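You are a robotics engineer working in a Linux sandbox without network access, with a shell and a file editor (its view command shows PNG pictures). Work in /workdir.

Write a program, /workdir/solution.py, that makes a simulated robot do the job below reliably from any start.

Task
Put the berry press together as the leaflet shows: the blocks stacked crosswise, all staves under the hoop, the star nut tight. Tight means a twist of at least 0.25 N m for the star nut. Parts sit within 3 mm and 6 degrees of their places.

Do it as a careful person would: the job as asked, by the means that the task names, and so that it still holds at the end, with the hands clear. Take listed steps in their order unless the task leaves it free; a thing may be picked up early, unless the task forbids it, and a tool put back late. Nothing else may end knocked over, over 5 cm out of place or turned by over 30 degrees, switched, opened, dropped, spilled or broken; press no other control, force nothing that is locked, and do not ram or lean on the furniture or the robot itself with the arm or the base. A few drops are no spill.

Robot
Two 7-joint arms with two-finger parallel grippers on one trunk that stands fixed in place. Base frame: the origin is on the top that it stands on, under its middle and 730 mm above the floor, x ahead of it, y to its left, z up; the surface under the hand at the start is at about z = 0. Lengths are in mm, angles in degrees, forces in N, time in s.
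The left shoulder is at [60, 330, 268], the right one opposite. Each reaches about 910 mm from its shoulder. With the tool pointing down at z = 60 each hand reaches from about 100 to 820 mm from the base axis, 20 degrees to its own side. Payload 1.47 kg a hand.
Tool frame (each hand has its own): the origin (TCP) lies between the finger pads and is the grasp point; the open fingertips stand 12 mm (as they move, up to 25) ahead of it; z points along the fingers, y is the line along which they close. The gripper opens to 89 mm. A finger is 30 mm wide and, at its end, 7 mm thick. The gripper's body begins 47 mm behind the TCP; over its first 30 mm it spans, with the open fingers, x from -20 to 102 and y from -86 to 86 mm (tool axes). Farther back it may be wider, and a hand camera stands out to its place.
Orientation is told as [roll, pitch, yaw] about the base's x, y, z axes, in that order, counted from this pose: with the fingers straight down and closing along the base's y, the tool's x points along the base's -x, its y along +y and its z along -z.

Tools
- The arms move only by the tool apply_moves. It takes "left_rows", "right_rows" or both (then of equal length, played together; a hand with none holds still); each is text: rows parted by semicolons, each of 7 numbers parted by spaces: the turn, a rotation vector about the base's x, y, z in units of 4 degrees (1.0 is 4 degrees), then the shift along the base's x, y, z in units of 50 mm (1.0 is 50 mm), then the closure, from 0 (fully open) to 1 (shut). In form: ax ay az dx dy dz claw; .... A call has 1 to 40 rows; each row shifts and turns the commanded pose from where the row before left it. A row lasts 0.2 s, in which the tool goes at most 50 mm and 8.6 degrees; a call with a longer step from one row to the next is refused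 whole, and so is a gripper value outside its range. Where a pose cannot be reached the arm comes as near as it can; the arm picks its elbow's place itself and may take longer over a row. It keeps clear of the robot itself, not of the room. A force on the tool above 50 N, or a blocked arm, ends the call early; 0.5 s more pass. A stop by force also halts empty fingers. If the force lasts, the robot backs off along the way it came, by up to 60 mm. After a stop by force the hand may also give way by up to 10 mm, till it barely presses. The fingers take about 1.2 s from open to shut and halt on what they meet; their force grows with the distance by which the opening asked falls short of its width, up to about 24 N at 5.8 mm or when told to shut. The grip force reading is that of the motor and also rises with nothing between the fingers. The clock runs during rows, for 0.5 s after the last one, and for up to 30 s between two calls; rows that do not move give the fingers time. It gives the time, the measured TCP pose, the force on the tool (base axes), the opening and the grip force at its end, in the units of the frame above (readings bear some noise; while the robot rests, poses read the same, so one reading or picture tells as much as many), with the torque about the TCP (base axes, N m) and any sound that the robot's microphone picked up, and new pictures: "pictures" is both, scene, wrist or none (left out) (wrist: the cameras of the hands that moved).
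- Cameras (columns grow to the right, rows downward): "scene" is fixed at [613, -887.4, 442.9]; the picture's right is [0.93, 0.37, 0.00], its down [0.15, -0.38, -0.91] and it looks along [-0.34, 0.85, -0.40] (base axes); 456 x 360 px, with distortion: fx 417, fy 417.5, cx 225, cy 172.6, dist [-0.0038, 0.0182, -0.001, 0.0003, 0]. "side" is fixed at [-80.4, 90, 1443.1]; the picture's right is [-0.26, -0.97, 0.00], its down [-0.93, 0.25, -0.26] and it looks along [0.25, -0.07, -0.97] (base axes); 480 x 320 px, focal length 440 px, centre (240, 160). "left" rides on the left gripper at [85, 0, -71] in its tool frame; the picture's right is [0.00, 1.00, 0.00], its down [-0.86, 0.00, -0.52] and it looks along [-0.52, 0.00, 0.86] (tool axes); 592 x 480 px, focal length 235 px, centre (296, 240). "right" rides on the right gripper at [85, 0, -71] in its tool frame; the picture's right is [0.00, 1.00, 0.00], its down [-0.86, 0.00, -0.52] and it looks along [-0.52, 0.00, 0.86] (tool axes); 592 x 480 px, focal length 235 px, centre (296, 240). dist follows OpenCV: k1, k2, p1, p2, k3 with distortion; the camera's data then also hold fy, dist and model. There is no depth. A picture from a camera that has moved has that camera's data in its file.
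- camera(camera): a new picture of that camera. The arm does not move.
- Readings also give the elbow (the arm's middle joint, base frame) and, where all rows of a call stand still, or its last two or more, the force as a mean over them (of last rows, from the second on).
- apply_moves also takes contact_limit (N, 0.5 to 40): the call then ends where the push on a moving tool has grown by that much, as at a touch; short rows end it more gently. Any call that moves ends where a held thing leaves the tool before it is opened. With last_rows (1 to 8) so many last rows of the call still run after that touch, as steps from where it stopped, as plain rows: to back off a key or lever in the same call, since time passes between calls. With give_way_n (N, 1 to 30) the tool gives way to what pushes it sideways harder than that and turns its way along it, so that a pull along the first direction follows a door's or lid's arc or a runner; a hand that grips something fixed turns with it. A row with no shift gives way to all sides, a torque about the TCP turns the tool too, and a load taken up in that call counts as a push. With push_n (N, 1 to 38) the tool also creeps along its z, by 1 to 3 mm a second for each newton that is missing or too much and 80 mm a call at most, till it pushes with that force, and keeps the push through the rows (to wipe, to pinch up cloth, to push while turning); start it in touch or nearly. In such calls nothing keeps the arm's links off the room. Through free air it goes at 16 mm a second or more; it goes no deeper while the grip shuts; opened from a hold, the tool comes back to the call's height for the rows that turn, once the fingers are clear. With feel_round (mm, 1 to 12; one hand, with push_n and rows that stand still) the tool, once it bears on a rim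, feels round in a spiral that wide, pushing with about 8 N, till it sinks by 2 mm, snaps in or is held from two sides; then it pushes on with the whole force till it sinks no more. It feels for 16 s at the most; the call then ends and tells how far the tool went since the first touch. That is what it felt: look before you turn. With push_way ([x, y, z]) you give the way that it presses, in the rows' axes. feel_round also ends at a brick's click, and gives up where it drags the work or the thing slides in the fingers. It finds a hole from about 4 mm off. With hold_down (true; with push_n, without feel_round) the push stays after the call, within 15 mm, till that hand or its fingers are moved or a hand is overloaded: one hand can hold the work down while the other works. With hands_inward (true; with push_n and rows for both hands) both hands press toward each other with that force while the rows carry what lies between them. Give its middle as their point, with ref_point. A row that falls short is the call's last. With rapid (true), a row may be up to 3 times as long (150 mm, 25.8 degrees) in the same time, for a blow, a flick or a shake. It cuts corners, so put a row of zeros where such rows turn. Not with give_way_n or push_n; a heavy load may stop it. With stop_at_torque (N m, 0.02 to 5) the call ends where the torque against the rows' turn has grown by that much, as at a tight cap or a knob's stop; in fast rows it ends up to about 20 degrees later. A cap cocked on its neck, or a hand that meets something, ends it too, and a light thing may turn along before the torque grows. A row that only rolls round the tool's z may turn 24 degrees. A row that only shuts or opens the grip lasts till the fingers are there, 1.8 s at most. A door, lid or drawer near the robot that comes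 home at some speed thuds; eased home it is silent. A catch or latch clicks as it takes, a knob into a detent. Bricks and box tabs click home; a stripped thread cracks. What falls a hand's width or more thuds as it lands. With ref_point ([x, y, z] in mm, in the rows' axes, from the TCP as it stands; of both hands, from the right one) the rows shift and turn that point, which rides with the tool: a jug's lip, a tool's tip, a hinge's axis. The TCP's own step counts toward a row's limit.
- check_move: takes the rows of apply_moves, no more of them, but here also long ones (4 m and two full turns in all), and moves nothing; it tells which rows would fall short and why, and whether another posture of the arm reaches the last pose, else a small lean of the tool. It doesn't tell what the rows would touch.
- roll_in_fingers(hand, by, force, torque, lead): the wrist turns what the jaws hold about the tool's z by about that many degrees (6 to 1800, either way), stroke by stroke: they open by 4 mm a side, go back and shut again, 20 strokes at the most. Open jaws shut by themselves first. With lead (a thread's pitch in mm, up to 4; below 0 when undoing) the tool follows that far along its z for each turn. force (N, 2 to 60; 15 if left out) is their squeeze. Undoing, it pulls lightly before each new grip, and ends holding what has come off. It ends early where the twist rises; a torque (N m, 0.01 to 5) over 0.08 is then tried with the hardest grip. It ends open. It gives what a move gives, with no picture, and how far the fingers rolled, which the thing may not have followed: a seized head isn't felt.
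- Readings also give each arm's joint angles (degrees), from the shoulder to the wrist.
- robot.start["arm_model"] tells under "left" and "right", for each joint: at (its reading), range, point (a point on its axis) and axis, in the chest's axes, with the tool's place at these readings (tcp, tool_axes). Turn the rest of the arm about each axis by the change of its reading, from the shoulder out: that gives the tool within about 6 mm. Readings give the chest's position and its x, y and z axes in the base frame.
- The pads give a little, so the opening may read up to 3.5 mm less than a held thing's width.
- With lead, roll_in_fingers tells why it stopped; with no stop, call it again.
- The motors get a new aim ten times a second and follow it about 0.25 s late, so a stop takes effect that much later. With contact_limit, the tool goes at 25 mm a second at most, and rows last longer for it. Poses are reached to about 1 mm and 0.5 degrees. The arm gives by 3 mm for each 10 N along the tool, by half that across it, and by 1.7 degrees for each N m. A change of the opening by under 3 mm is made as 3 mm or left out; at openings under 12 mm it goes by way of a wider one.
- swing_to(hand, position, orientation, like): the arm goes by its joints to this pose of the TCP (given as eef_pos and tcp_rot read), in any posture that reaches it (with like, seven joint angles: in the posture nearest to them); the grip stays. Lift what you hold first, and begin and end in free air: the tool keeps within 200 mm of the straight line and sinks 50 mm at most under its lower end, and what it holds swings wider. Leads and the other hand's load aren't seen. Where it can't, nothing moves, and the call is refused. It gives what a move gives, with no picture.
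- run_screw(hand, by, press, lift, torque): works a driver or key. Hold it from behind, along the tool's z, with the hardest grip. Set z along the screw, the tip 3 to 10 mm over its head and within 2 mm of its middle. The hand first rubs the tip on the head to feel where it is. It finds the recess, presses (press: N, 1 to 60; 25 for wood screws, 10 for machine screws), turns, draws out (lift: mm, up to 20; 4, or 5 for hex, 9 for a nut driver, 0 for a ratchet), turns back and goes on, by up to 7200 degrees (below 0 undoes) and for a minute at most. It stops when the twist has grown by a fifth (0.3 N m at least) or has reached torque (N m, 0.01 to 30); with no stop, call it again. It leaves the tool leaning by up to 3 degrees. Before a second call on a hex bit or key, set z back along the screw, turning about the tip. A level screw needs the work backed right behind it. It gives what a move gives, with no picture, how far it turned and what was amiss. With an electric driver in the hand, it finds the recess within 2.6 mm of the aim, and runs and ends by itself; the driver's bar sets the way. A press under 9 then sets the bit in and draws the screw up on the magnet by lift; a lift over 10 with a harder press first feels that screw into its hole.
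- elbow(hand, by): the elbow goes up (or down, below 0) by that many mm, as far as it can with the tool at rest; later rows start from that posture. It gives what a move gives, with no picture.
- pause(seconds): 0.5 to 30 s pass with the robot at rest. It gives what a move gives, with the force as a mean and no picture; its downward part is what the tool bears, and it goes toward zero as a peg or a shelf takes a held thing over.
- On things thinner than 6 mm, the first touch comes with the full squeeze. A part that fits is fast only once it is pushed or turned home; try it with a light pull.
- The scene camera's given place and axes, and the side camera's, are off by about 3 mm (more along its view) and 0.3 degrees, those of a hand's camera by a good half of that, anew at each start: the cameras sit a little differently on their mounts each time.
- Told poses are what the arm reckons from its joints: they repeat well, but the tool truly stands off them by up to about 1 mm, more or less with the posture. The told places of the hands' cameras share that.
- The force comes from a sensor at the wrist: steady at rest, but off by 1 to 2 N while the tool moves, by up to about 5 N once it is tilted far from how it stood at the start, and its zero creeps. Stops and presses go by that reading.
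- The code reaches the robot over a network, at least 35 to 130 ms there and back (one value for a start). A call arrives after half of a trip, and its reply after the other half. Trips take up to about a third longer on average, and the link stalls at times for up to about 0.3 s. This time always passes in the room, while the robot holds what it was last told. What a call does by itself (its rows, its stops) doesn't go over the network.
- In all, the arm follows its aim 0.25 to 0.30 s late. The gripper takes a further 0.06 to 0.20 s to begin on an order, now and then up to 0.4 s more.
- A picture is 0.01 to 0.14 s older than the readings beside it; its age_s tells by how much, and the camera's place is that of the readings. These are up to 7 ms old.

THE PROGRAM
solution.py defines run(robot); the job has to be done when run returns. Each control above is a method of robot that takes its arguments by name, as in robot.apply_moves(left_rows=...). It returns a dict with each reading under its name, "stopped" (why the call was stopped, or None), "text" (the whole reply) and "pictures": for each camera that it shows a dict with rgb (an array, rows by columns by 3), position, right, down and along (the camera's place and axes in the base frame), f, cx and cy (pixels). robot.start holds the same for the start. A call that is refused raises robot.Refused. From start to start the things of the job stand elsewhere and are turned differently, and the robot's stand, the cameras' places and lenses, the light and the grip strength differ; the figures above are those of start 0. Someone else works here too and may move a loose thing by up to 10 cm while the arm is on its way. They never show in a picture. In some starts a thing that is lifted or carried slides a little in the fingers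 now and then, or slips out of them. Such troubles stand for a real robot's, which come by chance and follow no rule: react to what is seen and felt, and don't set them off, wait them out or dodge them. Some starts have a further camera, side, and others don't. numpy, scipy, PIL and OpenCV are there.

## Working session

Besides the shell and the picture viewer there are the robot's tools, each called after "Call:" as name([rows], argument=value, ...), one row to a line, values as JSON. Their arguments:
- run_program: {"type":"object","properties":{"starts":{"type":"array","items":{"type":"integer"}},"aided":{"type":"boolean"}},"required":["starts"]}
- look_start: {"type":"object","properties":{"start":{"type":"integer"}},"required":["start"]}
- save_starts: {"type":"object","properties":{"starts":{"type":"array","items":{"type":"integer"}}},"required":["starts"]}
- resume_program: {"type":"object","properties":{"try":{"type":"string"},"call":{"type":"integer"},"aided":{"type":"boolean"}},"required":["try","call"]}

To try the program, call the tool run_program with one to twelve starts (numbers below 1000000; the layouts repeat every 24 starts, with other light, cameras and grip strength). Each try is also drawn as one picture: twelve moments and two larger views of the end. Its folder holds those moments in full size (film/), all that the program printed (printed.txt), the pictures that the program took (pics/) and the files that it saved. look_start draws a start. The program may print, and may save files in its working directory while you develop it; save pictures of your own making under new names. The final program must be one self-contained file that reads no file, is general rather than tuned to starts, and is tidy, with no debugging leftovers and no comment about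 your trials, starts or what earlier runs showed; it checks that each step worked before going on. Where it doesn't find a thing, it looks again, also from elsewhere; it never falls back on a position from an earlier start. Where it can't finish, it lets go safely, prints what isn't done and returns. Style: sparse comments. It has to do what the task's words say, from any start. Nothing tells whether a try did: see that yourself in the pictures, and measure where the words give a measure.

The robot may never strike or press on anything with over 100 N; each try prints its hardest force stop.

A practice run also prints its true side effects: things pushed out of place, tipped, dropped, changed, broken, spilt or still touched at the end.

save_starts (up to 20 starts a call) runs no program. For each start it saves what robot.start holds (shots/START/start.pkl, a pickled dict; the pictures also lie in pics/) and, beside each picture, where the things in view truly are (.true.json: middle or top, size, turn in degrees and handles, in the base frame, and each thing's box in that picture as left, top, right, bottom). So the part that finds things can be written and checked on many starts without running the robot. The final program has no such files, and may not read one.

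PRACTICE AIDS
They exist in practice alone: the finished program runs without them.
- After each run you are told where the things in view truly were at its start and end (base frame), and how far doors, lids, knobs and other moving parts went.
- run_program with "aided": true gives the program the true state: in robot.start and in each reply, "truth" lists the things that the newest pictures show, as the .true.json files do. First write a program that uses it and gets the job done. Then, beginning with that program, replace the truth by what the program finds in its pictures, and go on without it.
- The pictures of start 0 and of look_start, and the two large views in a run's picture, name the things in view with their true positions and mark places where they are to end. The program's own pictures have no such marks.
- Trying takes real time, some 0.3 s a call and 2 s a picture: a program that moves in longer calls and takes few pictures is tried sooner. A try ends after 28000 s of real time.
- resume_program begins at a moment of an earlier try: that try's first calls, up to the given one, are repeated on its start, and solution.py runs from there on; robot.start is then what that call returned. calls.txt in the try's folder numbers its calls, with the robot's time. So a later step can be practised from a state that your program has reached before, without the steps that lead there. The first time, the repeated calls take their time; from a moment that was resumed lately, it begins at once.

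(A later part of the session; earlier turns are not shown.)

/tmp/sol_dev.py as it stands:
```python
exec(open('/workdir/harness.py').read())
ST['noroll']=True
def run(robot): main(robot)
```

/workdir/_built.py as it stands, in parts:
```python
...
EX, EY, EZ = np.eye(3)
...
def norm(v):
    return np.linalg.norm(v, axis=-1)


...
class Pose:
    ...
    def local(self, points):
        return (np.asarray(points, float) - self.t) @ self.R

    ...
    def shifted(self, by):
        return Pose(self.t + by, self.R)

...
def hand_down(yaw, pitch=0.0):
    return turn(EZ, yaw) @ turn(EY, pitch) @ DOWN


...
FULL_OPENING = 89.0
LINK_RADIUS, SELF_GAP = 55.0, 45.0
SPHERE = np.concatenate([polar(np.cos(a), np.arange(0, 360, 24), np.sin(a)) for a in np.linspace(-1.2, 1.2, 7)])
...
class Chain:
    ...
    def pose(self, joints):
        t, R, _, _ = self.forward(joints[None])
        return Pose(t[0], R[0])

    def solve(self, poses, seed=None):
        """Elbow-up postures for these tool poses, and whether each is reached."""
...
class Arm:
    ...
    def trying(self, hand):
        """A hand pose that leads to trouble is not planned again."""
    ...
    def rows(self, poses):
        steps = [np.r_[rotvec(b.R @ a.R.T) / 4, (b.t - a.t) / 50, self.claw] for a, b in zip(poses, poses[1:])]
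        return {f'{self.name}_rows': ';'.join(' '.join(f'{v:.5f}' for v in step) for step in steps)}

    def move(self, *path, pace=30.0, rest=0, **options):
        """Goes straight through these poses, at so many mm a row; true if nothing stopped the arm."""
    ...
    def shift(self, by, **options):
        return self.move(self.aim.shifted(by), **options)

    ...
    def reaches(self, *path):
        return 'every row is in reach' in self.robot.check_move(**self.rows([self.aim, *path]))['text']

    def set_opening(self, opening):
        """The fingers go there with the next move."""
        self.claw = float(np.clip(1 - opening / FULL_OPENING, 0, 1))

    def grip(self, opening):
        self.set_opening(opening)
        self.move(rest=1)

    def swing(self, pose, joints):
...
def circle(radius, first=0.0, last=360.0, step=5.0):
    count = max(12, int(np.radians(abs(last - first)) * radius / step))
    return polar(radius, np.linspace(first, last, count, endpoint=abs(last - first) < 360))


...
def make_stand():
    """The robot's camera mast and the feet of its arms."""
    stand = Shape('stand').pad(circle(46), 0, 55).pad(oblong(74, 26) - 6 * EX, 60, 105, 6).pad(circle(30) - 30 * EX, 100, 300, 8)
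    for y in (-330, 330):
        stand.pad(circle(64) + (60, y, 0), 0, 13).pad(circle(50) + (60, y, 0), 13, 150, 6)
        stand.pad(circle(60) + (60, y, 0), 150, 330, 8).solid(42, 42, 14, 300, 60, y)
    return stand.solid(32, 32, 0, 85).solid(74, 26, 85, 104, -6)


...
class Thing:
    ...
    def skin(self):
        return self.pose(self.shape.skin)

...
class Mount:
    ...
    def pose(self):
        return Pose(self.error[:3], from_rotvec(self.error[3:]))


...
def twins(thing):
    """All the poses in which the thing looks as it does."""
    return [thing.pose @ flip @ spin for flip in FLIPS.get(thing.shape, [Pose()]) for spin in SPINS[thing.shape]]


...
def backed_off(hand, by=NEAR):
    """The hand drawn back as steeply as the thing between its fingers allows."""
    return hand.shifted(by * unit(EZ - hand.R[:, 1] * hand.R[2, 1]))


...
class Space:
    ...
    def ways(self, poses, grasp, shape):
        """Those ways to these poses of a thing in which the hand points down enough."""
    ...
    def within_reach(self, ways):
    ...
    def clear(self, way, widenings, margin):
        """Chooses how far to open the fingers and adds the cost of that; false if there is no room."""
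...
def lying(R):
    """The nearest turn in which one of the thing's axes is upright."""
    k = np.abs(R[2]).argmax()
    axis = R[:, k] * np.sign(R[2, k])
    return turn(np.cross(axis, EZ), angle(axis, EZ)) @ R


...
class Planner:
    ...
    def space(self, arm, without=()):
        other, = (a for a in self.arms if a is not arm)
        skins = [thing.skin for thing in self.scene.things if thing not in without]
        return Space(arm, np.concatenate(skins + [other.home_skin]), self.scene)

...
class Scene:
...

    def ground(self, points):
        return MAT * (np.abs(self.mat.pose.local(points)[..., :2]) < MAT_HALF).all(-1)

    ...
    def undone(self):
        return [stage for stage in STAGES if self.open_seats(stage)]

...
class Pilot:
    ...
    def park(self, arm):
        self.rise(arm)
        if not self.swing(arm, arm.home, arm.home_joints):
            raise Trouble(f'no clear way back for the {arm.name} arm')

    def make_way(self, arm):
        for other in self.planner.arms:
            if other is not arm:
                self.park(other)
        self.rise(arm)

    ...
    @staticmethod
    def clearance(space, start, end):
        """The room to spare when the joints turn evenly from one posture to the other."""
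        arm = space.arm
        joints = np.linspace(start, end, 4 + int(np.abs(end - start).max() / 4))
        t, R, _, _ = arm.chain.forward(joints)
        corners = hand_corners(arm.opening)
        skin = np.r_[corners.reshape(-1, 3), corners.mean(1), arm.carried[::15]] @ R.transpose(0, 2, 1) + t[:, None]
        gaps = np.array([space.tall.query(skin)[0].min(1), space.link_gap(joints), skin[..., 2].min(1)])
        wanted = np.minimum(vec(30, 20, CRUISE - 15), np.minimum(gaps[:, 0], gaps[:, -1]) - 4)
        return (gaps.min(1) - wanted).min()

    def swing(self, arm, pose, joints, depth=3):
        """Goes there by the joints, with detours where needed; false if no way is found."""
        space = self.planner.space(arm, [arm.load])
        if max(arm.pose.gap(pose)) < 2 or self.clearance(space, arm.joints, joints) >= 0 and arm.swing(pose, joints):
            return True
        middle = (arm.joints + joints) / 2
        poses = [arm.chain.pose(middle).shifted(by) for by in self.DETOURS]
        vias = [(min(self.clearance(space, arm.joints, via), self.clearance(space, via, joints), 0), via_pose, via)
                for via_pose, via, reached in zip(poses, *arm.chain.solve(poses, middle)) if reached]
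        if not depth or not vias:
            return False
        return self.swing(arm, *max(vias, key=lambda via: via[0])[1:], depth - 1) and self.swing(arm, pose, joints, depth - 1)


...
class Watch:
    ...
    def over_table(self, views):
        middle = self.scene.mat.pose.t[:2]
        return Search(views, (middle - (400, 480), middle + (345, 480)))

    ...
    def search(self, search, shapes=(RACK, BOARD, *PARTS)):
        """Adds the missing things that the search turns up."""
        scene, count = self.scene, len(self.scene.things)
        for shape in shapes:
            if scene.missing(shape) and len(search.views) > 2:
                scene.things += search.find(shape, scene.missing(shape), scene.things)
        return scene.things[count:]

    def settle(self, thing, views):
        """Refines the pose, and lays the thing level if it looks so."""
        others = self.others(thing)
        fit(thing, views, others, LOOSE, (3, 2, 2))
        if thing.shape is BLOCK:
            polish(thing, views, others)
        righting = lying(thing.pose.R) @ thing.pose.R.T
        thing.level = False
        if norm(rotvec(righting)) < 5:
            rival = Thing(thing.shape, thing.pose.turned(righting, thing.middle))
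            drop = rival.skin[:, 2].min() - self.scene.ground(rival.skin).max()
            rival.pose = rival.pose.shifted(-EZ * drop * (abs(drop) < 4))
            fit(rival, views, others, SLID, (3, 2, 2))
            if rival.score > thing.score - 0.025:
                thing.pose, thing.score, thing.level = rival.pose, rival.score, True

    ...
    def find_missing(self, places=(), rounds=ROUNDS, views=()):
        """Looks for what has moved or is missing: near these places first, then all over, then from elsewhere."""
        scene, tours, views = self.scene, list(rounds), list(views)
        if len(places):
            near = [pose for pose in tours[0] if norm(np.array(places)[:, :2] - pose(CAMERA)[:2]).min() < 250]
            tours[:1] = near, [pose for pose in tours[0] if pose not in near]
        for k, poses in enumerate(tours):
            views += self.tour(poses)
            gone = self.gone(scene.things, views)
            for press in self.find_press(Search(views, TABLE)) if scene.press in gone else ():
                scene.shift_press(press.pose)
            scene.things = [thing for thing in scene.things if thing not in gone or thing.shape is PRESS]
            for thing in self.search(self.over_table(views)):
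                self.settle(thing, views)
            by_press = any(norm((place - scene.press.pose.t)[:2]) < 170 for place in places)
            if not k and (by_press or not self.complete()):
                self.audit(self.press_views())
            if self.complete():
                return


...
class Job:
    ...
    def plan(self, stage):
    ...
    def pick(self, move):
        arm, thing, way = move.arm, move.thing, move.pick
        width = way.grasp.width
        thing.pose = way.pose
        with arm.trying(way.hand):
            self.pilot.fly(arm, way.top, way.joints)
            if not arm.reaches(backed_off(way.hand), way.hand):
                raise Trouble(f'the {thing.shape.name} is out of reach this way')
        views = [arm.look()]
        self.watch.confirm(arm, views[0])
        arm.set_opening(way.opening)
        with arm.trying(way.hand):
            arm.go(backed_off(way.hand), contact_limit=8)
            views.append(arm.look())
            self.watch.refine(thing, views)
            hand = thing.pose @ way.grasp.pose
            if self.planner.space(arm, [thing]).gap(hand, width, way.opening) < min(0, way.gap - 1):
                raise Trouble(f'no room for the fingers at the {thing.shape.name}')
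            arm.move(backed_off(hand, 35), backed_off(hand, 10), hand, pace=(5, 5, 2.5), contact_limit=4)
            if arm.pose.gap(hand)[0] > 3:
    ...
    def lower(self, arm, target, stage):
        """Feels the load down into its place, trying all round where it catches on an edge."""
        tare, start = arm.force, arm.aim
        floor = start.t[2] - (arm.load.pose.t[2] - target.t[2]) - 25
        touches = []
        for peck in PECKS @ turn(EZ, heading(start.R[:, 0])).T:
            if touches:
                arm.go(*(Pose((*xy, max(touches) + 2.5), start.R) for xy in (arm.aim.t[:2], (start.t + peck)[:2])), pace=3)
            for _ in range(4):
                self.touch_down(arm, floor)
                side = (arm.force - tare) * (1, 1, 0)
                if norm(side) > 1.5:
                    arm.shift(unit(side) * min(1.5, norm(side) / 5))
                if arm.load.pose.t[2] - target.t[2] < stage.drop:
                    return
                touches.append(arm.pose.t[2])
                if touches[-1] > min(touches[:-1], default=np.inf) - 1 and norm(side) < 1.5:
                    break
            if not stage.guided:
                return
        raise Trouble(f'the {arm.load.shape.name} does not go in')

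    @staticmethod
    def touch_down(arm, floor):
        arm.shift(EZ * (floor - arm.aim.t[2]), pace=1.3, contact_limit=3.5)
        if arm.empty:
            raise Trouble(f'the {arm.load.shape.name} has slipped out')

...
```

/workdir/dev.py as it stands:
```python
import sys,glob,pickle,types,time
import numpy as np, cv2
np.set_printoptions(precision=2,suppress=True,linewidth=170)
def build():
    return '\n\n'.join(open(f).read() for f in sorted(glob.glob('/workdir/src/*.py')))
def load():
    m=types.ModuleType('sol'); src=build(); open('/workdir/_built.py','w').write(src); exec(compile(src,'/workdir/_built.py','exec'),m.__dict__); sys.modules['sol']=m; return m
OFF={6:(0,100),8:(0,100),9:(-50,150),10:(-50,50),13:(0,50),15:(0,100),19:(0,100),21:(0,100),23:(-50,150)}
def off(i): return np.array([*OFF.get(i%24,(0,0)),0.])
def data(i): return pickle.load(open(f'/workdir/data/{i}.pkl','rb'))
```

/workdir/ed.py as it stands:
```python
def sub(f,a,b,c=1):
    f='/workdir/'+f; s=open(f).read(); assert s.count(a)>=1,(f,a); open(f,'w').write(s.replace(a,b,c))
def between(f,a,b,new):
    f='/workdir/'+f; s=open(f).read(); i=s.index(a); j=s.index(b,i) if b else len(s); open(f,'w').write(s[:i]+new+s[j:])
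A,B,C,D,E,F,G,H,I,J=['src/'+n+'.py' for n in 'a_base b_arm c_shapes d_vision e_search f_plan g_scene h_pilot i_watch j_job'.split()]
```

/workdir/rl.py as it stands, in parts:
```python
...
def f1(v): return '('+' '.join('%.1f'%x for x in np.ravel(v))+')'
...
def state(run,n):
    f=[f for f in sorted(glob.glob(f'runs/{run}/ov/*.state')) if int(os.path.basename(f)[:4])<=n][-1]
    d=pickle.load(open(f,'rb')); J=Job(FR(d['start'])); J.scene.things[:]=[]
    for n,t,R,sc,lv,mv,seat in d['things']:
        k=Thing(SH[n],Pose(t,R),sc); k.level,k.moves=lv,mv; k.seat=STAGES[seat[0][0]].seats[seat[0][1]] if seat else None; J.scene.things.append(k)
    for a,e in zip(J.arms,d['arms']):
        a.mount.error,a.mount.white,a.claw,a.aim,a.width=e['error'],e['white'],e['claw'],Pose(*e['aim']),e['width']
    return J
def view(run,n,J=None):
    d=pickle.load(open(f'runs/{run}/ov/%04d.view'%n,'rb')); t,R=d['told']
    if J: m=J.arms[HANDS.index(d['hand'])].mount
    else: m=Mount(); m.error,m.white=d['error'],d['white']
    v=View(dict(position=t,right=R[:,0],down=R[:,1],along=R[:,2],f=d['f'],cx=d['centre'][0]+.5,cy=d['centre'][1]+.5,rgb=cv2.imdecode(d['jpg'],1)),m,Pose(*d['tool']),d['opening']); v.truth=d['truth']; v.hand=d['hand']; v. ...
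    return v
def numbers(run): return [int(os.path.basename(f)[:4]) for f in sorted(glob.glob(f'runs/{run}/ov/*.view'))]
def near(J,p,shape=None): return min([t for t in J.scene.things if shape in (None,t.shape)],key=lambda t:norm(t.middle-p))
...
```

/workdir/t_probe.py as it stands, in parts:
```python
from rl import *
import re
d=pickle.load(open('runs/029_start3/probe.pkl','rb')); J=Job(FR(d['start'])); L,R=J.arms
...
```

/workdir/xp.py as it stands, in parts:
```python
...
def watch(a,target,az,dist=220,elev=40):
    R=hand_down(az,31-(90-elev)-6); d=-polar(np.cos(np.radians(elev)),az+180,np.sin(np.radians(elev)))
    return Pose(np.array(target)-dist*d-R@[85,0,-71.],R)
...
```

```bash
cd /workdir && sed -i 's/^import re/import re,sys/; s/^print(collections.*//' t_probe.py && python3 t_probe.py other 3; python3 t_probe.py own 3;
```

```text
other 89 0 -45 40  the robot's body (213.1 -183.3 40.0) 212 hand 95 box 10 z 126 link 154 k7 z 146 oth 145 187 j4 112 True
other 89 90 -45 40  the other arm (192.7 -119.3 40.0) 249 hand 107 box 10 z 126 link 154 k4 z 268 oth 170 154 j4 75 True
other 89 180 -45 40  the robot's body (129.8 -219.1 40.0) 131 hand 78 box 1 z 42 link 208 k7 z 146 oth 178 241 j4 92 True
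other 89 270 -45 40  the robot's body (148.1 -245.6 40.0) 122 hand 75 box 0 z 42 link 210 k7 z 146 oth 177 215 j4 113 True
other 44 0 -45 40  the other arm (163.4 -165.8 40.0) 194 hand 111 box 10 z 88 link 164 k7 z 146 oth 143 193 j4 115 True
other 44 180 -45 40  the robot's body (145.9 -247.7 40.0) 119 hand 79 box 1 z 34 link 209 k7 z 146 oth 176 242 j4 81 True
other 44 270 -45 40  the robot's body (118.6 -236.9 40.0) 110 hand 72 box 0 z 34 link 207 k7 z 146 oth 174 215 j4 116 True
other 89 45 -30 40  the other arm (277.3 -121.7 40.0) 301 hand 162 box 12 z 73 link 226 k7 z 170 oth 217 232 j4 106 True
other 89 90 -30 40  the other arm (198.0 -110.8 40.0) 259 hand 136 box 10 z 160 link 200 k7 z 170 oth 174 206 j4 98 True
other 89 180 -30 40  the robot's body (152.4 -241.4 40.0) 128 hand 82 box 1 z 37 link 189 k7 z 170 oth 157 213 j4 91 True
other 89 225 -30 40  the robot's body (113.8 -244.5 40.0) 101 hand 83 box 1 z 37 link 175 k7 z 170 oth 145 200 j4 117 True
other 89 0 0 40  the other arm (185.6 -209.6 40.0) 174 hand 108 box 12 z 138 link 174 k7 z 190 oth 130 191 j4 108 True
other 89 45 0 40  the other arm (154.8 -179.4 40.0) 178 hand 74 box 12 z 138 link 178 k7 z 190 oth 139 194 j4 117 True
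other 89 135 0 40  the other arm (185.6 -209.6 40.0) 174 hand 89 box 7 z 100 link 174 k7 z 190 oth 138 190 j4 108 True
other 89 180 0 40  the other arm (154.3 -180.2 40.0) 177 hand 102 box 7 z 100 link 177 k7 z 190 oth 131 193 j4 117 True
other 89 270 0 40  the other arm (185.6 -209.6 40.0) 174 hand 110 box 10 z 200 link 174 k7 z 190 oth 129 190 j4 108 True
other 44 0 0 40  the other arm (154.8 -179.4 40.0) 178 hand 113 box 10 z 200 link 178 k7 z 190 oth 132 194 j4 117 True
other 44 180 0 40  the other arm (185.6 -209.6 40.0) 174 hand 111 box 10 z 200 link 174 k7 z 190 oth 130 190 j4 108 True
other 44 270 0 40  the other arm (154.8 -179.4 40.0) 178 hand 120 box 10 z 200 link 178 k7 z 190 oth 138 194 j4 117 True
other 89 45 30 40  the robot's body (145.9 -247.7 40.0) 119 hand 59 box 12 z 144 link 194 k7 z 170 oth 120 217 j4 114 True
other 89 90 30 40  the robot's body (121.3 -232.7 40.0) 115 hand 59 box 12 z 144 link 183 k7 z 170 oth 116 207 j4 126 True
other 89 180 30 40  the other arm (237.6 -159.8 40.0) 246 hand 134 box 10 z 160 link 199 k7 z 170 oth 172 222 j4 118 True
other 89 225 30 40  the other arm (219.3 -77.0 40.0) 299 hand 179 box 10 z 160 link 227 k7 z 170 oth 209 240 j4 119 True
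other 89 0 45 40  the robot's body (152.4 -241.4 40.0) 128 hand 82 box 0 z 42 link 217 k7 z 146 oth 143 249 j4 82 True
other 89 45 45 40  the robot's body (113.8 -244.5 40.0) 101 hand 68 box 12 z 156 link 206 k7 z 146 oth 127 239 j4 117 True
other 89 135 45 40  the robot's body (164.7 -229.7 40.0) 145 hand 62 box 7 z 81 link 178 k7 z 146 oth 152 215 j4 132 True
other 89 180 45 40  the other arm (162.3 -167.5 40.0) 192 hand 91 box 7 z 72 link 163 k7 z 146 oth 141 190 j4 115 True
other 44 0 45 40  the robot's body (145.9 -247.7 40.0) 119 hand 79 box 0 z 34 link 209 k7 z 146 oth 136 242 j4 81 True
other 44 90 45 40  the robot's body (118.6 -236.9 40.0) 110 hand 72 box 1 z 34 link 207 k7 z 146 oth 130 213 j4 116 True
other 44 270 45 40  the other arm (231.1 -166.0 40.0) 237 hand 121 box 10 z 126 link 162 k4 z 267 oth 166 162 j4 44 True
other 89 0 -45 200  the other arm (186.8 -128.6 200.0) 238 hand 137 box 6 z 232 link 202 k7 z 306 oth 129 185 j4 123 True
other 89 135 -45 200  the other arm (181.5 -137.1 200.0) 228 hand 137 box 7 z 232 link 229 k7 z 306 oth 139 232 j4 67 True
other 89 225 -45 200  the other arm (142.3 -251.1 200.0) 114 hand 104 box 0 z 202 link 220 k7 z 306 oth 123 223 j4 115 True
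other 89 270 -45 200  the other arm (133.0 -214.1 200.0) 137 hand 99 box 0 z 202 link 234 k7 z 306 oth 119 227 j4 132 True
other 44 90 -45 200  the other arm (193.7 -117.6 200.0) 251 hand 108 box 10 z 286 link 153 k4 z 428 oth 110 175 j4 66 True
other 44 270 -45 200  the other arm (162.5 -231.7 200.0) 142 hand 102 box 0 z 194 link 228 k7 z 306 oth 122 227 j4 129 True
other 89 0 -30 200  the other arm (184.7 -132.0 200.0) 234 hand 139 box 6 z 244 link 204 k7 z 330 oth 128 193 j4 122 True
other 89 90 -30 200  the other arm (223.2 -173.6 200.0) 226 hand 118 box 10 z 320 link 178 k4 z 451 oth 127 192 j4 63 True
other 89 135 -30 200  the other arm (183.1 -134.5 200.0) 231 hand 140 box 7 z 244 link 226 k7 z 330 oth 142 235 j4 86 True
other 89 225 -30 200  the other arm (159.6 -234.5 200.0) 138 hand 126 box 0 z 197 link 213 k7 z 330 oth 131 221 j4 112 True
other 89 270 -30 200  the other arm (143.7 -197.1 200.0) 157 hand 118 box 0 z 197 link 224 k7 z 330 oth 137 220 j4 135 True
other 89 45 0 200  the other arm (234.7 -162.6 200.0) 242 hand 138 box 12 z 298 link 242 k7 z 350 oth 138 255 j4 107 True
other 89 90 0 200  the other arm (173.0 -150.6 200.0) 212 hand 124 box 12 z 298 link 212 k7 z 350 oth 123 219 j4 114 True
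other 89 180 0 200  the other arm (195.0 -200.6 200.0) 187 hand 123 box 10 z 360 link 187 k7 z 350 oth 124 202 j4 101 True
other 89 225 0 200  the other arm (165.5 -162.4 200.0) 198 hand 138 box 11 z 315 link 198 k7 z 350 oth 138 206 j4 112 True
other 44 0 0 200  the other arm (216.7 -179.9 200.0) 217 hand 145 box 12 z 298 link 217 k7 z 350 oth 142 231 j4 105 True
other 44 90 0 200  the other arm (173.0 -150.6 200.0) 212 hand 124 box 12 z 298 link 212 k7 z 350 oth 123 219 j4 114 True
other 44 270 0 200  the other arm (194.3 -201.3 200.0) 186 hand 122 box 10 z 360 link 186 k7 z 350 oth 123 201 j4 101 True
other 89 0 30 200  the other arm (157.0 -176.0 200.0) 182 hand 126 box 6 z 245 link 231 k7 z 330 oth 128 239 j4 101 True
other 89 90 30 200  the other arm (179.9 -215.1 200.0) 166 hand 118 box 1 z 197 link 224 k7 z 330 oth 123 228 j4 130 True
other 89 135 30 200  the other arm (167.6 -159.1 200.0) 202 hand 124 box 7 z 245 link 230 k7 z 330 oth 126 218 j4 137 True
other 89 225 30 200  the other arm (235.4 -161.9 200.0) 243 hand 130 box 10 z 320 link 168 k7 z 330 oth 135 179 j4 89 True
other 89 270 30 200  the other arm (180.4 -138.8 200.0) 226 hand 103 box 10 z 320 link 167 k7 z 330 oth 113 178 j4 81 True
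other 89 45 45 200  the other arm (161.8 -232.4 200.0) 141 hand 110 box 12 z 316 link 247 k7 z 306 oth 118 250 j4 117 True
other 89 90 45 200  the other arm (144.2 -196.3 200.0) 158 hand 119 box 1 z 202 link 254 k7 z 306 oth 128 247 j4 135 True
other 89 180 45 200  the other arm (249.9 -148.0 200.0) 263 hand 138 box 10 z 286 link 200 k7 z 306 oth 136 198 j4 119 True
other 89 270 45 200  the other arm (190.5 -122.7 200.0) 245 hand 103 box 10 z 286 link 145 k4 z 427 oth 104 169 j4 64 True
other 44 90 45 200  the other arm (170.5 -224.1 200.0) 153 hand 113 box 1 z 194 link 239 k7 z 306 oth 130 238 j4 130 True
other 44 180 45 200  the other arm (187.3 -127.8 200.0) 239 hand 149 box 10 z 272 link 203 k7 z 306 oth 130 185 j4 123 True
own 89 45 -45 40  the robot's body (161.1 228.9 40.0) 143 hand 61 box 7 z 81 link 81 k0 z 415 oth 446 452 j4 174 True
own 89 135 -45 40  the robot's body (123.6 266.4 40.0) 90 hand 84 box 1 z 42 link 117 k0 z 416 oth 497 521 j4 166 True
own 89 180 -45 40  the robot's body (99.7 205.2 40.0) 131 hand 71 box 6 z 81 link 102 k0 z 416 oth 488 558 j4 169 True
own 89 270 -45 40  the robot's body (237.5 152.5 40.0) 251 hand 130 box 10 z 126 link 73 k0 z 410 oth 531 609 j4 177 False
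own 44 90 -45 40  the robot's body (89.7 236.6 40.0) 98 hand 66 box 1 z 34 link 121 k0 z 416 oth 444 419 j4 165 True
own 44 270 -45 40  the robot's body (237.5 152.5 40.0) 251 hand 130 box 10 z 126 link 74 k0 z 409 oth 533 609 j4 177 False
own 89 90 -30 40  the robot's body (87.9 242.3 40.0) 92 hand 71 box 1 z 37 link 36 k0 z 423 oth 460 467 j4 177 False
own 89 180 -30 40  the robot's body (151.2 238.8 40.0) 129 hand 82 box 0 z 37 link 55 k0 z 425 oth 523 579 j4 174 True
own 89 270 0 40  the robot's body (197.2 192.8 40.0) 194 hand 127 box 12 z 138 link 2 k0 z 427 oth 489 518 j4 177 False
own 44 270 0 40  the robot's body (122.2 134.7 40.0) 205 hand 103 box 12 z 138 link 35 k0 z 423 oth 419 437 j4 177 False
own 89 45 30 40  the robot's body (178.8 211.2 40.0) 168 hand 83 box 7 z 85 link 36 k0 z 423 oth 509 590 j4 177 False
own 89 225 30 40  the robot's body (97.3 212.8 40.0) 123 hand 68 box 2 z 46 link 42 k0 z 422 oth 431 458 j4 177 False
own 89 0 45 40  the robot's body (151.2 238.8 40.0) 129 hand 82 box 1 z 42 link 132 k0 z 415 oth 528 580 j4 163 True
own 89 45 45 40  the robot's body (113.1 163.2 40.0) 175 hand 75 box 7 z 72 link 48 k0 z 420 oth 471 572 j4 177 False
own 89 225 45 40  the robot's body (161.1 228.9 40.0) 143 hand 61 box 6 z 81 link 81 k0 z 415 oth 446 452 j4 174 True
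own 44 0 45 40  the robot's body (97.3 212.8 40.0) 123 hand 73 box 7 z 73 link 96 k0 z 416 oth 510 562 j4 170 True
own 44 270 45 40  the robot's body (143.4 246.6 40.0) 118 hand 78 box 0 z 34 link 123 k0 z 416 oth 458 442 j4 165 True
own 89 45 -45 200  the robot's body (154.8 235.2 200.0) 134 hand 52 box 7 z 241 link 40 k0 z 455 oth 401 422 j4 165 True
own 89 90 -45 200  the robot's body (86.4 247.1 200.0) 87 hand 66 box 1 z 202 link 48 k0 z 480 oth 393 392 j4 157 True
own 89 180 -45 200  the robot's body (141.3 248.7 200.0) 115 hand 69 box 0 z 202 link 50 k0 z 482 oth 492 593 j4 156 True
own 89 225 -45 200  the robot's body (109.1 175.6 200.0) 162 hand 62 box 6 z 232 link 25 k2 z 413 oth 458 568 j4 173 True
own 44 90 -45 200  the robot's body (137.1 252.9 200.0) 109 hand 69 box 1 z 194 link 46 k0 z 481 oth 411 415 j4 156 True
own 44 180 -45 200  the robot's body (91.5 230.9 200.0) 104 hand 56 box 6 z 233 link 14 k0 z 468 oth 482 556 j4 162 True
own 89 45 -30 200  the robot's body (166.1 223.9 200.0) 150 hand 65 box 7 z 245 link 30 k1 z 442 oth 412 461 j4 167 True
own 89 90 -30 200  the robot's body (86.4 247.1 200.0) 87 hand 66 box 1 z 197 link 37 k1 z 459 oth 409 441 j4 162 True
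own 89 180 -30 200  the robot's body (141.3 248.7 200.0) 115 hand 69 box 0 z 197 link 29 k1 z 464 oth 487 577 j4 161 True
own 89 225 -30 200  the robot's body (109.1 175.6 200.0) 162 hand 66 box 6 z 244 link 12 k2 z 416 oth 458 536 j4 173 True
own 89 0 0 200  the robot's body (147.0 243.0 200.0) 123 hand 60 box 10 z 360 link 6 k3 z 434 oth 473 540 j4 171 True
own 89 45 0 200  the robot's body (102.1 197.5 200.0) 139 hand 62 box 7 z 260 link 34 k3 z 436 oth 397 482 j4 170 True
own 89 135 0 200  the robot's body (149.1 240.9 200.0) 126 hand 68 box 11 z 315 link 8 k3 z 434 oth 475 539 j4 171 True
own 89 180 0 200  the robot's body (106.1 185.2 200.0) 152 hand 67 box 6 z 260 link 34 k2 z 431 oth 408 472 j4 169 True
own 89 270 0 200  the robot's body (151.9 238.1 200.0) 130 hand 67 box 10 z 360 link 12 k3 z 435 oth 481 538 j4 171 True
own 44 0 0 200  the robot's body (100.6 202.3 200.0) 134 hand 70 box 7 z 260 link 31 k3 z 435 oth 421 485 j4 170 True
own 44 180 0 200  the robot's body (143.4 246.6 200.0) 118 hand 55 box 10 z 360 link 1 k3 z 433 oth 477 542 j4 171 True
own 44 270 0 200  the robot's body (112.2 166.1 200.0) 172 hand 70 box 12 z 298 link 35 k2 z 439 oth 401 457 j4 167 True
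own 89 45 30 200  the robot's body (164.7 225.3 200.0) 148 hand 63 box 7 z 245 link 36 k1 z 440 oth 478 604 j4 167 True
own 89 90 30 200  the robot's body (129.4 111.8 200.0) 229 hand 107 box 10 z 320 link 35 k3 z 399 oth 362 475 j4 177 False
own 89 180 30 200  the robot's body (109.4 174.7 200.0) 163 hand 70 box 6 z 244 link 71 k2 z 405 oth 388 443 j4 172 True
own 89 270 30 200  the robot's body (141.3 248.7 200.0) 115 hand 69 box 0 z 197 link 28 k1 z 464 oth 426 460 j4 161 True
own 89 0 45 200  the robot's body (97.3 212.8 200.0) 123 hand 65 box 7 z 241 link 17 k0 z 473 oth 445 542 j4 160 True
own 89 180 45 200  the robot's body (178.8 211.2 200.0) 168 hand 66 box 10 z 306 link 55 k3 z 392 oth 441 485 j4 177 False
own 89 225 45 200  the robot's body (97.3 212.8 200.0) 123 hand 69 box 0 z 202 link 54 k0 z 472 oth 365 384 j4 159 True
own 44 0 45 200  the robot's body (136.4 253.6 200.0) 108 hand 68 box 1 z 194 link 45 k0 z 480 oth 515 596 j4 157 True
own 44 180 45 200  the robot's body (103.7 192.8 200.0) 144 hand 74 box 6 z 242 link 92 k2 z 390 oth 404 459 j4 172 True
```

```bash
cd /workdir && python3 t_probe.py mast 4; cat > t1.py <<'EOF'
from rl import *
J=state('028_start3',318); L,R=J.arms
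t=near(J,vec(48,242,13)); 
for arm in J.arms:
    sp=J.planner.space(arm,[t])
    picks=[w for g in GRASPS[BLOCK] for w in sp.ways(twins(t),g,BLOCK)]
    W=sp.within_reach(picks); print(arm.name,len(picks),len(W))
    for w in W:
        if sp.clear(w,PICK_WIDENINGS,1):
            e=Rotation.from_matrix(w.hand.R@DOWN).as_euler('xyz',degrees=True)
            lo=arm.chain.solve([w.hand],w.joints)[0][0]
            print('%.1f %.1f'%(w.cost,w.grasp.cost),w.grasp.width,'gap %.1f'%w.gap,f1(w.hand.t),f1(w.top.t),f1(e),f1(w.joints),f1(lo))
print(L.chain.limits)
EOF
python3 t1.py
```

```text
mast 89 0 -45 40  the robot's body (210.0 0.0 40.0) 210 hand 2 box 13 z 73 link 55 k7 z 146 oth 297 347 j4 150 True
mast 89 180 -45 40  the robot's body (50.0 0.0 40.0) 50 hand 2 box 5 z 60 link 97 k7 z 146 oth 300 364 j4 145 True
mast 44 90 -45 40  the robot's body (90.0 0.0 40.0) 90 hand 1 box 5 z 67 link 92 k7 z 146 oth 237 204 j4 115 True
mast 89 45 -30 40  the robot's body (108.0 0.0 40.0) 108 hand 1 box 9 z 105 link 49 k4 z 289 oth 239 273 j4 137 True
mast 89 225 -30 40  the robot's body (99.0 0.0 40.0) 99 hand 2 box 2 z 59 link 109 k7 z 170 oth 339 406 j4 161 True
mast 89 90 0 40  the robot's body (114.0 0.0 40.0) 114 hand 1 box 8 z 104 link 97 k7 z 190 oth 263 341 j4 157 True
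mast 89 270 0 40  the robot's body (114.0 0.0 40.0) 114 hand 1 box 8 z 104 link 97 k7 z 190 oth 294 341 j4 157 True
mast 44 270 0 40  the robot's body (105.0 0.0 40.0) 105 hand 2 box 8 z 104 link 93 k7 z 190 oth 293 339 j4 157 True
mast 89 135 30 40  the robot's body (104.0 0.0 40.0) 104 hand 0 box 5 z 75 link 67 k7 z 170 oth 310 387 j4 173 True
mast 89 0 45 40  the robot's body (50.0 0.0 40.0) 50 hand 2 box 4 z 60 link 97 k7 z 146 oth 300 364 j4 145 True
mast 89 180 45 40  the robot's body (210.0 0.0 40.0) 210 hand 16 box 10 z 117 link 55 k7 z 146 oth 297 347 j4 150 True
mast 44 90 45 40  the robot's body (90.0 0.0 40.0) 90 hand 1 box 5 z 67 link 92 k1 z 377 oth 319 422 j4 167 True
mast 89 45 -45 200  the robot's body (73.0 0.0 200.0) 73 hand 2 box 10 z 253 link 50 k7 z 306 oth 165 176 j4 119 True
mast 44 0 -45 200  the robot's body (168.0 0.0 200.0) 168 hand 20 box 13 z 228 link 62 k7 z 306 oth 243 296 j4 149 True
mast 89 45 -30 200  the robot's body (58.0 0.0 200.0) 58 hand 1 box 7 z 230 link 45 k7 z 330 oth 172 222 j4 127 True
mast 89 0 0 200  the robot's body (80.0 0.0 200.0) 80 hand 2 box 12 z 275 link 94 k7 z 350 oth 229 294 j4 146 True
mast 89 180 0 200  the robot's body (28.0 0.0 200.0) 28 hand 1 box 11 z 289 link 57 k7 z 350 oth 213 275 j4 146 True
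mast 44 90 0 200  the robot's body (52.0 0.0 200.0) 52 hand 0 box 7 z 241 link 72 k7 z 350 oth 195 284 j4 146 True
mast 89 45 30 200  the robot's body (28.0 0.0 200.0) 28 hand 1 box 1 z 206 link 98 k7 z 330 oth 232 346 j4 161 True
mast 89 225 30 200  the robot's body (58.0 0.0 200.0) 58 hand 1 box 6 z 230 link 45 k7 z 330 oth 172 222 j4 127 True
mast 89 135 45 200  the robot's body (71.0 0.0 200.0) 71 hand 1 box 10 z 253 link 50 k7 z 306 oth 264 349 j4 171 True
mast 44 90 45 200  the robot's body (34.0 0.0 200.0) 34 hand 1 box 7 z 241 link 46 k2 z 350 oth 253 386 j4 177 True
left 146 6
12.0 4.5 22 gap 15.2 (83.3 217.5 32.1) (83.3 217.5 200.1) (0.0 45.0 -34.1) (51.4 -33.5 -0.6 155.3 11.8 101.7 -165.3) (96.6 -3.9 -44.1 165.3 12.5 61.2 -171.0)
12.4 3.0 22 gap 12.7 (80.4 219.5 28.6) (80.4 219.5 196.5) (0.0 45.0 -34.1) (51.7 -34.1 -0.6 156.3 11.9 101.2 -165.2) (103.7 -3.7 -51.0 165.9 12.7 60.1 -171.0)
13.4 3.0 22 gap 7.4 (73.4 224.2 32.1) (73.4 224.2 200.1) (0.0 45.0 -34.1) (52.2 -36.4 -0.6 157.2 12.3 102.6 -164.5) (81.5 -5.2 -28.0 167.5 13.6 60.8 -171.0)
14.9 1.5 22 gap 7.4 (70.5 226.2 28.6) (70.5 226.2 196.5) (0.0 45.0 -34.1) (52.4 -37.0 -0.7 158.1 12.4 102.1 -164.3) (86.5 -4.9 -32.7 168.1 13.8 59.6 -171.0)
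23.3 1.5 22 gap 5.1 (63.5 231.0 32.1) (63.5 231.0 200.1) (0.0 45.0 -34.1) (52.9 -39.4 -0.7 159.0 12.8 103.6 -163.5) (73.1 -6.9 -18.4 169.6 14.8 60.4 -171.0)
28.9 0.0 22 gap 3.4 (60.5 233.0 28.6) (60.5 233.0 196.5) (0.0 45.0 -34.1) (53.2 -40.0 -0.7 159.9 13.0 103.2 -163.3) (76.8 -6.4 -21.7 170.2 15.1 59.3 -171.0)
right 146 20
[[-175.  175.]
 [-116.  118.]
 [-175.  175.]
 [  -3.  181.]
 [-175.  175.]
 [ -95.  178.]
 [-175.  175.]]
```

```bash
cd /workdir && cat > solution.py <<'EOF'
import sys; sys.path.insert(0,'/workdir')
import dev,pickle,re,numpy as np
S=dev.load(); globals().update({k:v for k,v in S.__dict__.items() if not k.startswith('__')})
def f1(v): return '('+' '.join('%.0f'%x for x in np.ravel(v))+')'
def run(robot):
    J=Job(robot); L,R=J.arms; out=open('out.txt','w')
    J.pilot.park(R); L.grip(44)
    for t,yaw,pitch in (((80.4,219.5,196.5),-34.1,45),((63.5,231,200),-34.1,45),((100,200,196.5),-34.1,45),((90,215,196.5),-60,45),((90,215,196.5),146,-45),((40,215,196.5),-100,45),((150,250,196),0,45),((150,400,196),30,45)):
        top=Pose(t,hand_down(yaw,pitch))
        (q0,),_=L.chain.solve([top])
        for back in (0,15,30,50,80,120):
            p=top.shifted(-back*top.R[:,2]*(1,1,0)/np.sin(np.radians(abs(pitch))))
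            (q,),(ok,)=L.chain.solve([p],q0)
            r=ok and L.swing(p,q)
            print(t,yaw,pitch,'back',back,ok,f1(q),r,f1(L.joints) if r else '',file=out,flush=True)
            if r:
                low=top.shifted(-168*EZ)
                print('   ',robot.check_move(**L.rows([L.aim,top,low]))['text'][:200],file=out)
                if back:
                    print('   ',L.move(top,contact_limit=8),f1(L.pose.t),f1(L.joints),L.stopped,file=out)
                print('   ',L.move(top.shifted(-100*EZ),contact_limit=8),f1(L.pose.t),f1(L.joints),L.stopped,file=out)
                L.move(top)
                r=L.swing(L.home,L.home_joints); print('    home from top',r,file=out)
                if not r:
                    L.move(p); print('    home from back',L.swing(L.home,L.home_joints),file=out)
                break
EOF
```

```text
(no output)
```

Call:
run_program(starts=[3], aided=true)

```text
start 3: the program ran to its end; ended at 121 s after 44 calls; force stops 0; side effects: none; picture: runs/030_start3/film.png
truly, at the start (base frame, mm): round strainer middle [360.0, 110.0, 18.0], turned -90.0 degrees; half pressing plate middle [391.0, 260.0, 16.0], turned -90.0 degrees; half pressing plate middle [291.0, 264.0, 16.0], turned 80.0 degrees; press block middle [48.0, 242.0, 13.0], turned -34.0 degrees; press block middle [154.0, -33.0, 11.0], turned 84.0 degrees; press block middle [150.0, -187.0, 17.0], turned 136.0 degrees; press block middle [159.0, -406.0, 18.0], turned -175.0 degrees; red thrust disc middle [390.0, -245.0, 13.0], turned -90.0 degrees; basket stave middle [506.0, -66.0, 58.0], turned 36.0 degrees; basket stave middle [552.0, 118.0, 6.0], turned -142.0 degrees; basket stave middle [541.0, 239.0, 50.0],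 turned 11.0 degrees; basket stave middle [538.0, 353.0, 50.0], turned 125.0 degrees; basket stave middle [542.0, 289.0, 50.0], turned 45.0 degrees; basket stave middle [532.0, -130.0, 50.0], turned -88.0 degrees; basket stave middle [519.0, -206.0, 50.0], turned 88.0 degrees; basket stave middle [433.0, -296.0, 58.0], turned -174.0 degrees
truly, at the end (base frame, mm): round strainer middle [360.0, 110.0, 18.0], turned -90.0 degrees; half pressing plate middle [391.0, 260.0, 16.0], turned -90.0 degrees; half pressing plate middle [291.0, 264.0, 16.0], turned 80.0 degrees; press block middle [48.0, 242.0, 13.0], turned -34.0 degrees; press block middle [154.0, -33.0, 11.0], turned 84.0 degrees; press block middle [150.0, -187.0, 17.0], turned 136.0 degrees; press block middle [159.0, -406.0, 18.0], turned -175.0 degrees; red thrust disc middle [390.0, -245.0, 13.0], turned -90.0 degrees; basket stave middle [506.0, -66.0, 58.0], turned 36.0 degrees; basket stave middle [552.0, 118.0, 6.0], turned -142.0 degrees; basket stave middle [541.0, 239.0, 50.0], turned 11.0 degrees; basket stave middle [538.0, 353.0, 50.0], turned 125.0 degrees; basket stave middle [542.0, 289.0, 50.0], turned 45.0 degrees; basket stave middle [532.0, -130.0, 50.0], turned -88.0 degrees; basket stave middle [519.0, -206.0, 50.0], turned 88.0 degrees; basket stave middle [433.0, -296.0, 58.0], turned -174.0 degrees
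```

```bash
cd /workdir && cp /tmp/sol_dev.py solution.py; cat runs/030_start3/out.txt
```

```text
(80.4, 219.5, 196.5) -34.1 45 back 0 True (52 -34 -1 156 12 101 -165) True (52 -34 -1 156 12 101 -165)
    every row is in reach
    True (80 220 97) (53 -19 -1 165 13 78 -169) None
    home from top True
(63.5, 231, 200) -34.1 45 back 0 True (53 -39 -1 159 13 104 -163) False 
(63.5, 231, 200) -34.1 45 back 15 True (53 -36 -1 157 12 102 -164) True (55 -36 -3 157 12 102 -163)
    left hand would fall short: row 1, 2 (row 1: the arm would meet the robot's body; short by 11.0 mm and 0.0 degrees; no clear posture reaches the last pose from here)
    True (73 225 200) (55 -37 -3 157 12 102 -163) None
    True (73 225 100) (55 -22 -2 166 13 80 -168) None
    home from top True
(100, 200, 196.5) -34.1 45 back 0 True (51 -27 -1 152 12 99 -166) True (53 -27 -2 152 11 99 -165)
    every row is in reach
    True (100 200 97) (54 -13 -2 159 12 78 -170) None
    home from top True
(90, 215, 196.5) -60 45 back 0 True (76 -28 -9 152 2 101 -171) True (75 -28 -8 152 3 101 -171)
    every row is in reach
    True (90 215 96) (75 -14 -9 160 3 79 -174) None
    home from top True
(90, 215, 196.5) 146 -45 back 0 True (51 -32 -1 155 11 101 14) True (49 -32 1 155 12 101 13)
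    every row is in reach
    True (90 215 97) (49 -17 2 163 13 78 9) None
    home from top True
(40, 215, 196.5) -100 45 back 0 True (78 -30 21 152 4 101 171) True (76 -30 23 152 5 102 170)
    left hand would fall short: row 2 (row 2: the arm would meet the robot's body; short by 30.0 mm and 0.0 degrees; no clear posture reaches the last pose from here; it does with the tool turned by [2.0,
    True (40 215 96) (73 -16 28 160 6 79 174) None
    home from top True
(150, 250, 196) 0 45 back 0 True (17 -31 -1 155 11 100 -166) True (18 -31 -2 155 11 100 -165)
    every row is in reach
    True (150 250 96) (19 -17 -2 163 12 78 -170) None
    home from top True
(150, 400, 196) 30 45 back 0 True (-49 -30 15 152 1 101 171) True (-49 -29 16 152 1 101 171)
    every row is in reach
    True (150 399 96) (-50 -15 18 160 1 79 175) None
    home from top True
```

```bash
cd /workdir && grep -n "578\.\|576\." runs/028_start4/log.txt | head -20 | cut -c1-200; cat > t1.py <<'EOF'
from rl import *
J=state('028_start4',586); L,R=J.arms
t=near(J,vec(578,292,4)); print(t.pose.t,t.pose.R,t.level,t.score,t.moves)
for k in J.scene.things:
    if norm(k.middle-t.middle)<300: print(k.shape.name,k.middle)
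vs=[view('028_start4',n,J) for n in numbers('028_start4') if 567<n<586]
def picks():
  for arm in J.arms:
    sp=J.planner.space(arm,[t])
    picks=[w for g in GRASPS[STAVE] for w in sp.ways(twins(t),g,STAVE)]
    W=sp.within_reach(picks); print(arm.name,len(picks),len(W))
    for w in W:
        if sp.clear(w,PICK_WIDENINGS,-1):
            e=Rotation.from_matrix(w.hand.R@DOWN).as_euler('xyz',degrees=True)
            print('%.1f %.1f'%(w.cost,w.grasp.cost),w.grasp.width,'gap %.1f'%w.gap,f1(w.hand.t),f1(e))
picks()
J.watch.settle(t,vs); print(t.pose.t,t.pose.R,t.level,t.score); picks()
m=J.plan(J.scene.undone()[0]); print(m and (m.arm.name,m.cost))
EOF
python3 t1.py
```

```text
66: 103   122  167      stave (576.1 264.2 14.1) y65.3 t89.8 sc0.72 ERR(0.1 1.2 -1.9) true y128.0 t90
70: 103   122  167      stave (578.3 292.8 4.2) y-98.6 t89.9 sc0.73 ERR(0.3 0.8 -1.8) true y81.0 t90
516: 508   887 1014 PLAN staves 16.8s stave (576.1 264.2 14.1) y65.3 t89.8 sc0.72 left ASIDE to (364.8 265.6 23.5) gap 1.5 30.0 cost 22.2 2.0 1.0 w 12 op 34 24 tilt 1 0
519: 513   913 1030    refine stave (576.3 264.7 14.1) y72.2 t89.9 sc0.43 moved (0.2 0.5 -0.0) 0.4 ERR(0.3 1.7 -1.9) true y128.0 t90 
580: 567  1016 1160 FIND [array([578.26, 292.82,   4.22])]
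591: 586  1035 1177 FIND [array([578.26, 292.82,   4.22])]
601: 604  1048 1190 FIND [array([578.26, 292.82,   4.22])]
611: 622  1063 1204 FIND [array([578.26, 292.82,   4.22])]
621: 640  1078 1219 FIND [array([578.26, 292.82,   4.22])]
631: 658  1094 1233 FIND [array([578.26, 292.82,   4.22])]
641: 676  1109 1247 FIND [array([578.26, 292.82,   4.22])]
651: 694  1124 1261 FIND [array([578.26, 292.82,   4.22])]
661: 712  1140 1276 FIND [array([578.26, 292.82,   4.22])]
[578.26 292.82   4.22] [[-0.15 -0.01 -0.99]
 [-0.99 -0.06  0.15]
 [-0.06  1.    0.  ]] False 0.7297518430571337 0
rack [469.35 193.58  17.52]
stave [578.26 292.82   4.22]
left 0 0
right 0 0
[579.59 290.33   5.97] [[-0.22 -0.   -0.98]
 [-0.98 -0.    0.22]
 [-0.    1.   -0.  ]] True 0.4881660519042302
left 36 23
0.1 6.0 31 gap 10.4 (540.5 298.9 27.1) (-0.0 0.0 167.6)
0.1 3.0 31 gap 22.1 (552.2 296.4 27.1) (-0.0 0.0 167.6)
0.1 4.0 31 gap 30.0 (567.9 292.9 27.1) (-0.0 0.0 167.6)
0.1 4.0 31 gap 30.0 (591.3 287.7 27.1) (-0.0 0.0 167.6)
0.1 3.0 31 gap 30.0 (606.9 284.3 27.1) (-0.0 0.0 167.6)
0.1 6.0 31 gap 30.0 (618.6 281.7 27.1) (-0.0 0.0 167.6)
4.2 4.0 31 gap 30.0 (603.3 285.1 30.5) (-0.0 -30.0 167.6)
5.2 6.0 31 gap 10.4 (540.5 298.9 27.1) (0.0 -0.0 -12.4)
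5.2 3.0 31 gap 22.1 (552.2 296.4 27.1) (0.0 -0.0 -12.4)
5.2 4.0 31 gap 30.0 (567.9 292.9 27.1) (0.0 -0.0 -12.4)
5.2 4.0 31 gap 30.0 (591.3 287.7 27.1) (0.0 -0.0 -12.4)
5.2 3.0 31 gap 30.0 (606.9 284.3 27.1) (0.0 -0.0 -12.4)
5.2 6.0 31 gap 30.0 (618.6 281.7 27.1) (0.0 -0.0 -12.4)
7.5 3.0 31 gap 30.0 (618.9 281.7 30.5) (-0.0 -30.0 167.6)
7.9 4.0 31 gap 30.0 (603.3 285.1 30.5) (0.0 30.0 -12.4)
11.1 3.0 31 gap 30.0 (618.9 281.7 30.5) (0.0 30.0 -12.4)
25.4 4.0 31 gap 30.0 (555.8 295.6 30.5) (-0.0 30.0 167.6)
27.5 4.0 31 gap 8.5 (555.8 295.6 30.5) (0.0 -30.0 -12.4)
33.9 3.0 31 gap 16.9 (540.2 299.0 30.5) (-0.0 30.0 167.6)
35.6 3.0 31 gap 16.5 (540.2 299.0 30.5) (0.0 -30.0 -12.4)
109.2 3.0 31 gap 2.1 (531.4 300.9 26.5) (-0.0 60.0 167.6)
right 36 0
('left', np.float64(17.835517995828468))
```

```bash
cd /workdir && python3 - <<'EOF'
from ed import *
sub(B,"LINK_RADIUS, SELF_GAP = 55.0, 45.0","LINK_RADIUS, SELF_GAP = 55.0, 58.0")
sub(C,".pad(circle(50) + (60, y, 0), 13, 150, 6)",".pad(circle(52) + (60, y, 0), 13, 150, 6)")
sub(C,"stand.pad(circle(60) + (60, y, 0), 150, 330, 8)","stand.pad(circle(64) + (60, y, 0), 150, 330, 8)")
sub(J,'''        with arm.trying(way.hand):
            self.pilot.fly(arm, way.top, way.joints)
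            if not arm.reaches(backed_off(way.hand), way.hand):''','''        self.pilot.make_way(arm)
        arm.grip(way.opening)
        with arm.trying(way.hand):
            self.pilot.fly(arm, way.top, way.joints)
            if not arm.reaches(backed_off(way.hand), way.hand):''')
sub(J,"        arm.set_opening(way.opening)\n        with arm.trying","        with arm.trying")
sub(J,"                self.touch_down(arm, floor)\n","                self.touch_down(arm, floor, 7 if touches and stage.guided else 3.5)\n")
sub(J,'''    def touch_down(arm, floor):
        arm.shift(EZ * (floor - arm.aim.t[2]), pace=1.3, contact_limit=3.5)''','''    def touch_down(arm, floor, force=3.5):
        arm.shift(EZ * (floor - arm.aim.t[2]), pace=1.3, contact_limit=force)''')
sub(G,'''    def ground(self, points):
        return MAT * (np.abs(self.mat.pose.local(points)[..., :2]) < MAT_HALF).all(-1)''','''    def ground(self, points, inset=0.0):
        return MAT * (np.abs(self.mat.pose.local(points)[..., :2]) < MAT_HALF - inset).all(-1)''')
sub(I,'''        righting = lying(thing.pose.R) @ thing.pose.R.T
''','''        sunk = (self.scene.ground(thing.skin, 4) - thing.skin[:, 2]).max()
        if sunk > 0.5:
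            thing.pose = thing.pose.shifted(EZ * (sunk - 0.5))
            fit(thing, views, others, SLID, (3, 2, 2))
        righting = lying(thing.pose.R) @ thing.pose.R.T
''')
sub(I,'''            for thing in self.search(self.over_table(views)):
                self.settle(thing, views)
            by_press''','''            doubted = [thing for thing in scene.parts if not thing.seat and any(norm(place - thing.middle) < 60 for place in places)]
            for thing in doubted + self.search(self.over_table(views)):
                self.settle(thing, views)
            by_press''')
sub(H,'''    def clearance(space, start, end):''','''    def clearance(space, start, end, slack=0.0):''')
sub(H,"np.minimum(vec(30, 20, CRUISE - 15), np","np.minimum(vec(30, 20, CRUISE - 15) - slack, np")
sub(H,"self.clearance(space, arm.joints, joints) >= 0 and arm.swing","self.clearance(space, arm.joints, joints, 0 if depth else 15) >= 0 and arm.swing")
EOF
cat > t1.py <<'EOF'
import numpy as np,glob
rows=[]
for f in glob.glob('runs/028_*/aim.txt'):
    L=[l.split() for l in open(f)]
    for a,b in zip(L,L[1:]):
        if a[1]==b[1] and a[2]==b[2]=='1' and int(b[0])-int(a[0])<=2:
            A,B=np.array(a[5:],float),np.array(b[5:],float)
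            rows.append(np.r_[np.linalg.norm(B[:3]-A[:3]),A[3:],B[3:]])
R=np.array(rows); np.set_printoptions(precision=2,suppress=True)
for lo,hi in ((0,0.01),(0.01,4),(4,30),(30,300)):
    m=(R[:,0]>=lo)&(R[:,0]<hi)&(np.abs(R[:,1:]).max(1)<2.5); r=R[m]
    print(lo,hi,m.sum(),'sd',r[:,7:].std(0),'mean',r[:,7:].mean(0),'corr',np.array([np.corrcoef(r[:,1+k],r[:,7+k])[0,1] for k in range(6)]))
EOF
python3 t1.py; grep -h TRIM runs/028_*/log.txt
```

```text
0 0.01 98 sd [0.33 0.32 0.42 0.13 0.12 0.13] mean [ 0.13  0.01  0.17  0.03 -0.01  0.01] corr [0.79 0.79 0.67 0.86 0.71 0.72]
0.01 4 71 sd [0.34 0.4  0.4  0.15 0.15 0.17] mean [ 0.16 -0.    0.1  -0.02  0.    0.03] corr [0.26 0.36 0.32 0.42 0.12 0.32]
4 30 32 sd [0.44 0.45 0.55 0.13 0.14 0.15] mean [-0.33  0.09 -0.16 -0.02  0.02  0.02] corr [0.48 0.81 0.48 0.92 0.85 0.84]
30 300 307 sd [0.34 0.35 0.41 0.13 0.13 0.14] mean [-0.06  0.    0.07  0.01 -0.    0.02] corr [0.16 0.21 0.19 0.73 0.63 0.75]
 194   325  377   TRIM 0 (0.0 0.0 -0.5) (0.0 0.0 -0.5)
 315   486  533   TRIM 0 (0.0 -0.3 0.3) (0.0 -0.3 0.3)
 374   618  683   TRIM 0 (0.7 0.2 0.6) (0.7 0.2 0.6)
 188   325  383   TRIM 2 (1.1 0.5 -0.1) (-0.7 0.3 -0.3)
 207   363  421   TRIM 0 (0.1 0.1 0.4) (0.1 0.1 0.4)
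 246   438  497   TRIM 0 (0.2 0.3 -0.1) (0.2 0.3 -0.1)
 286   513  569   TRIM 0 (0.3 0.3 0.4) (0.3 0.3 0.4)
 189   315  376   TRIM 0 (0.5 0.2 0.4) (0.5 0.2 0.4)
 208   354  416   TRIM 0 (0.4 0.6 -0.1) (0.4 0.6 -0.1)
 226   382  450   TRIM 0 (-0.1 -0.0 0.3) (-0.1 -0.0 0.3)
 272   466  544   TRIM 2 (-0.0 1.0 0.9) (-0.0 -0.6 1.0)
 186   316  372   TRIM 0 (-0.1 -0.5 0.3) (-0.1 -0.5 0.3)
 209   360  422   TRIM 2 (1.0 -0.7 1.6) (-0.1 0.2 1.7)
 310   538  600   TRIM 0 (-0.2 0.7 0.3) (-0.2 0.7 0.3)
 353   615  691   TRIM 0 (0.3 0.5 -0.2) (0.3 0.5 -0.2)
```

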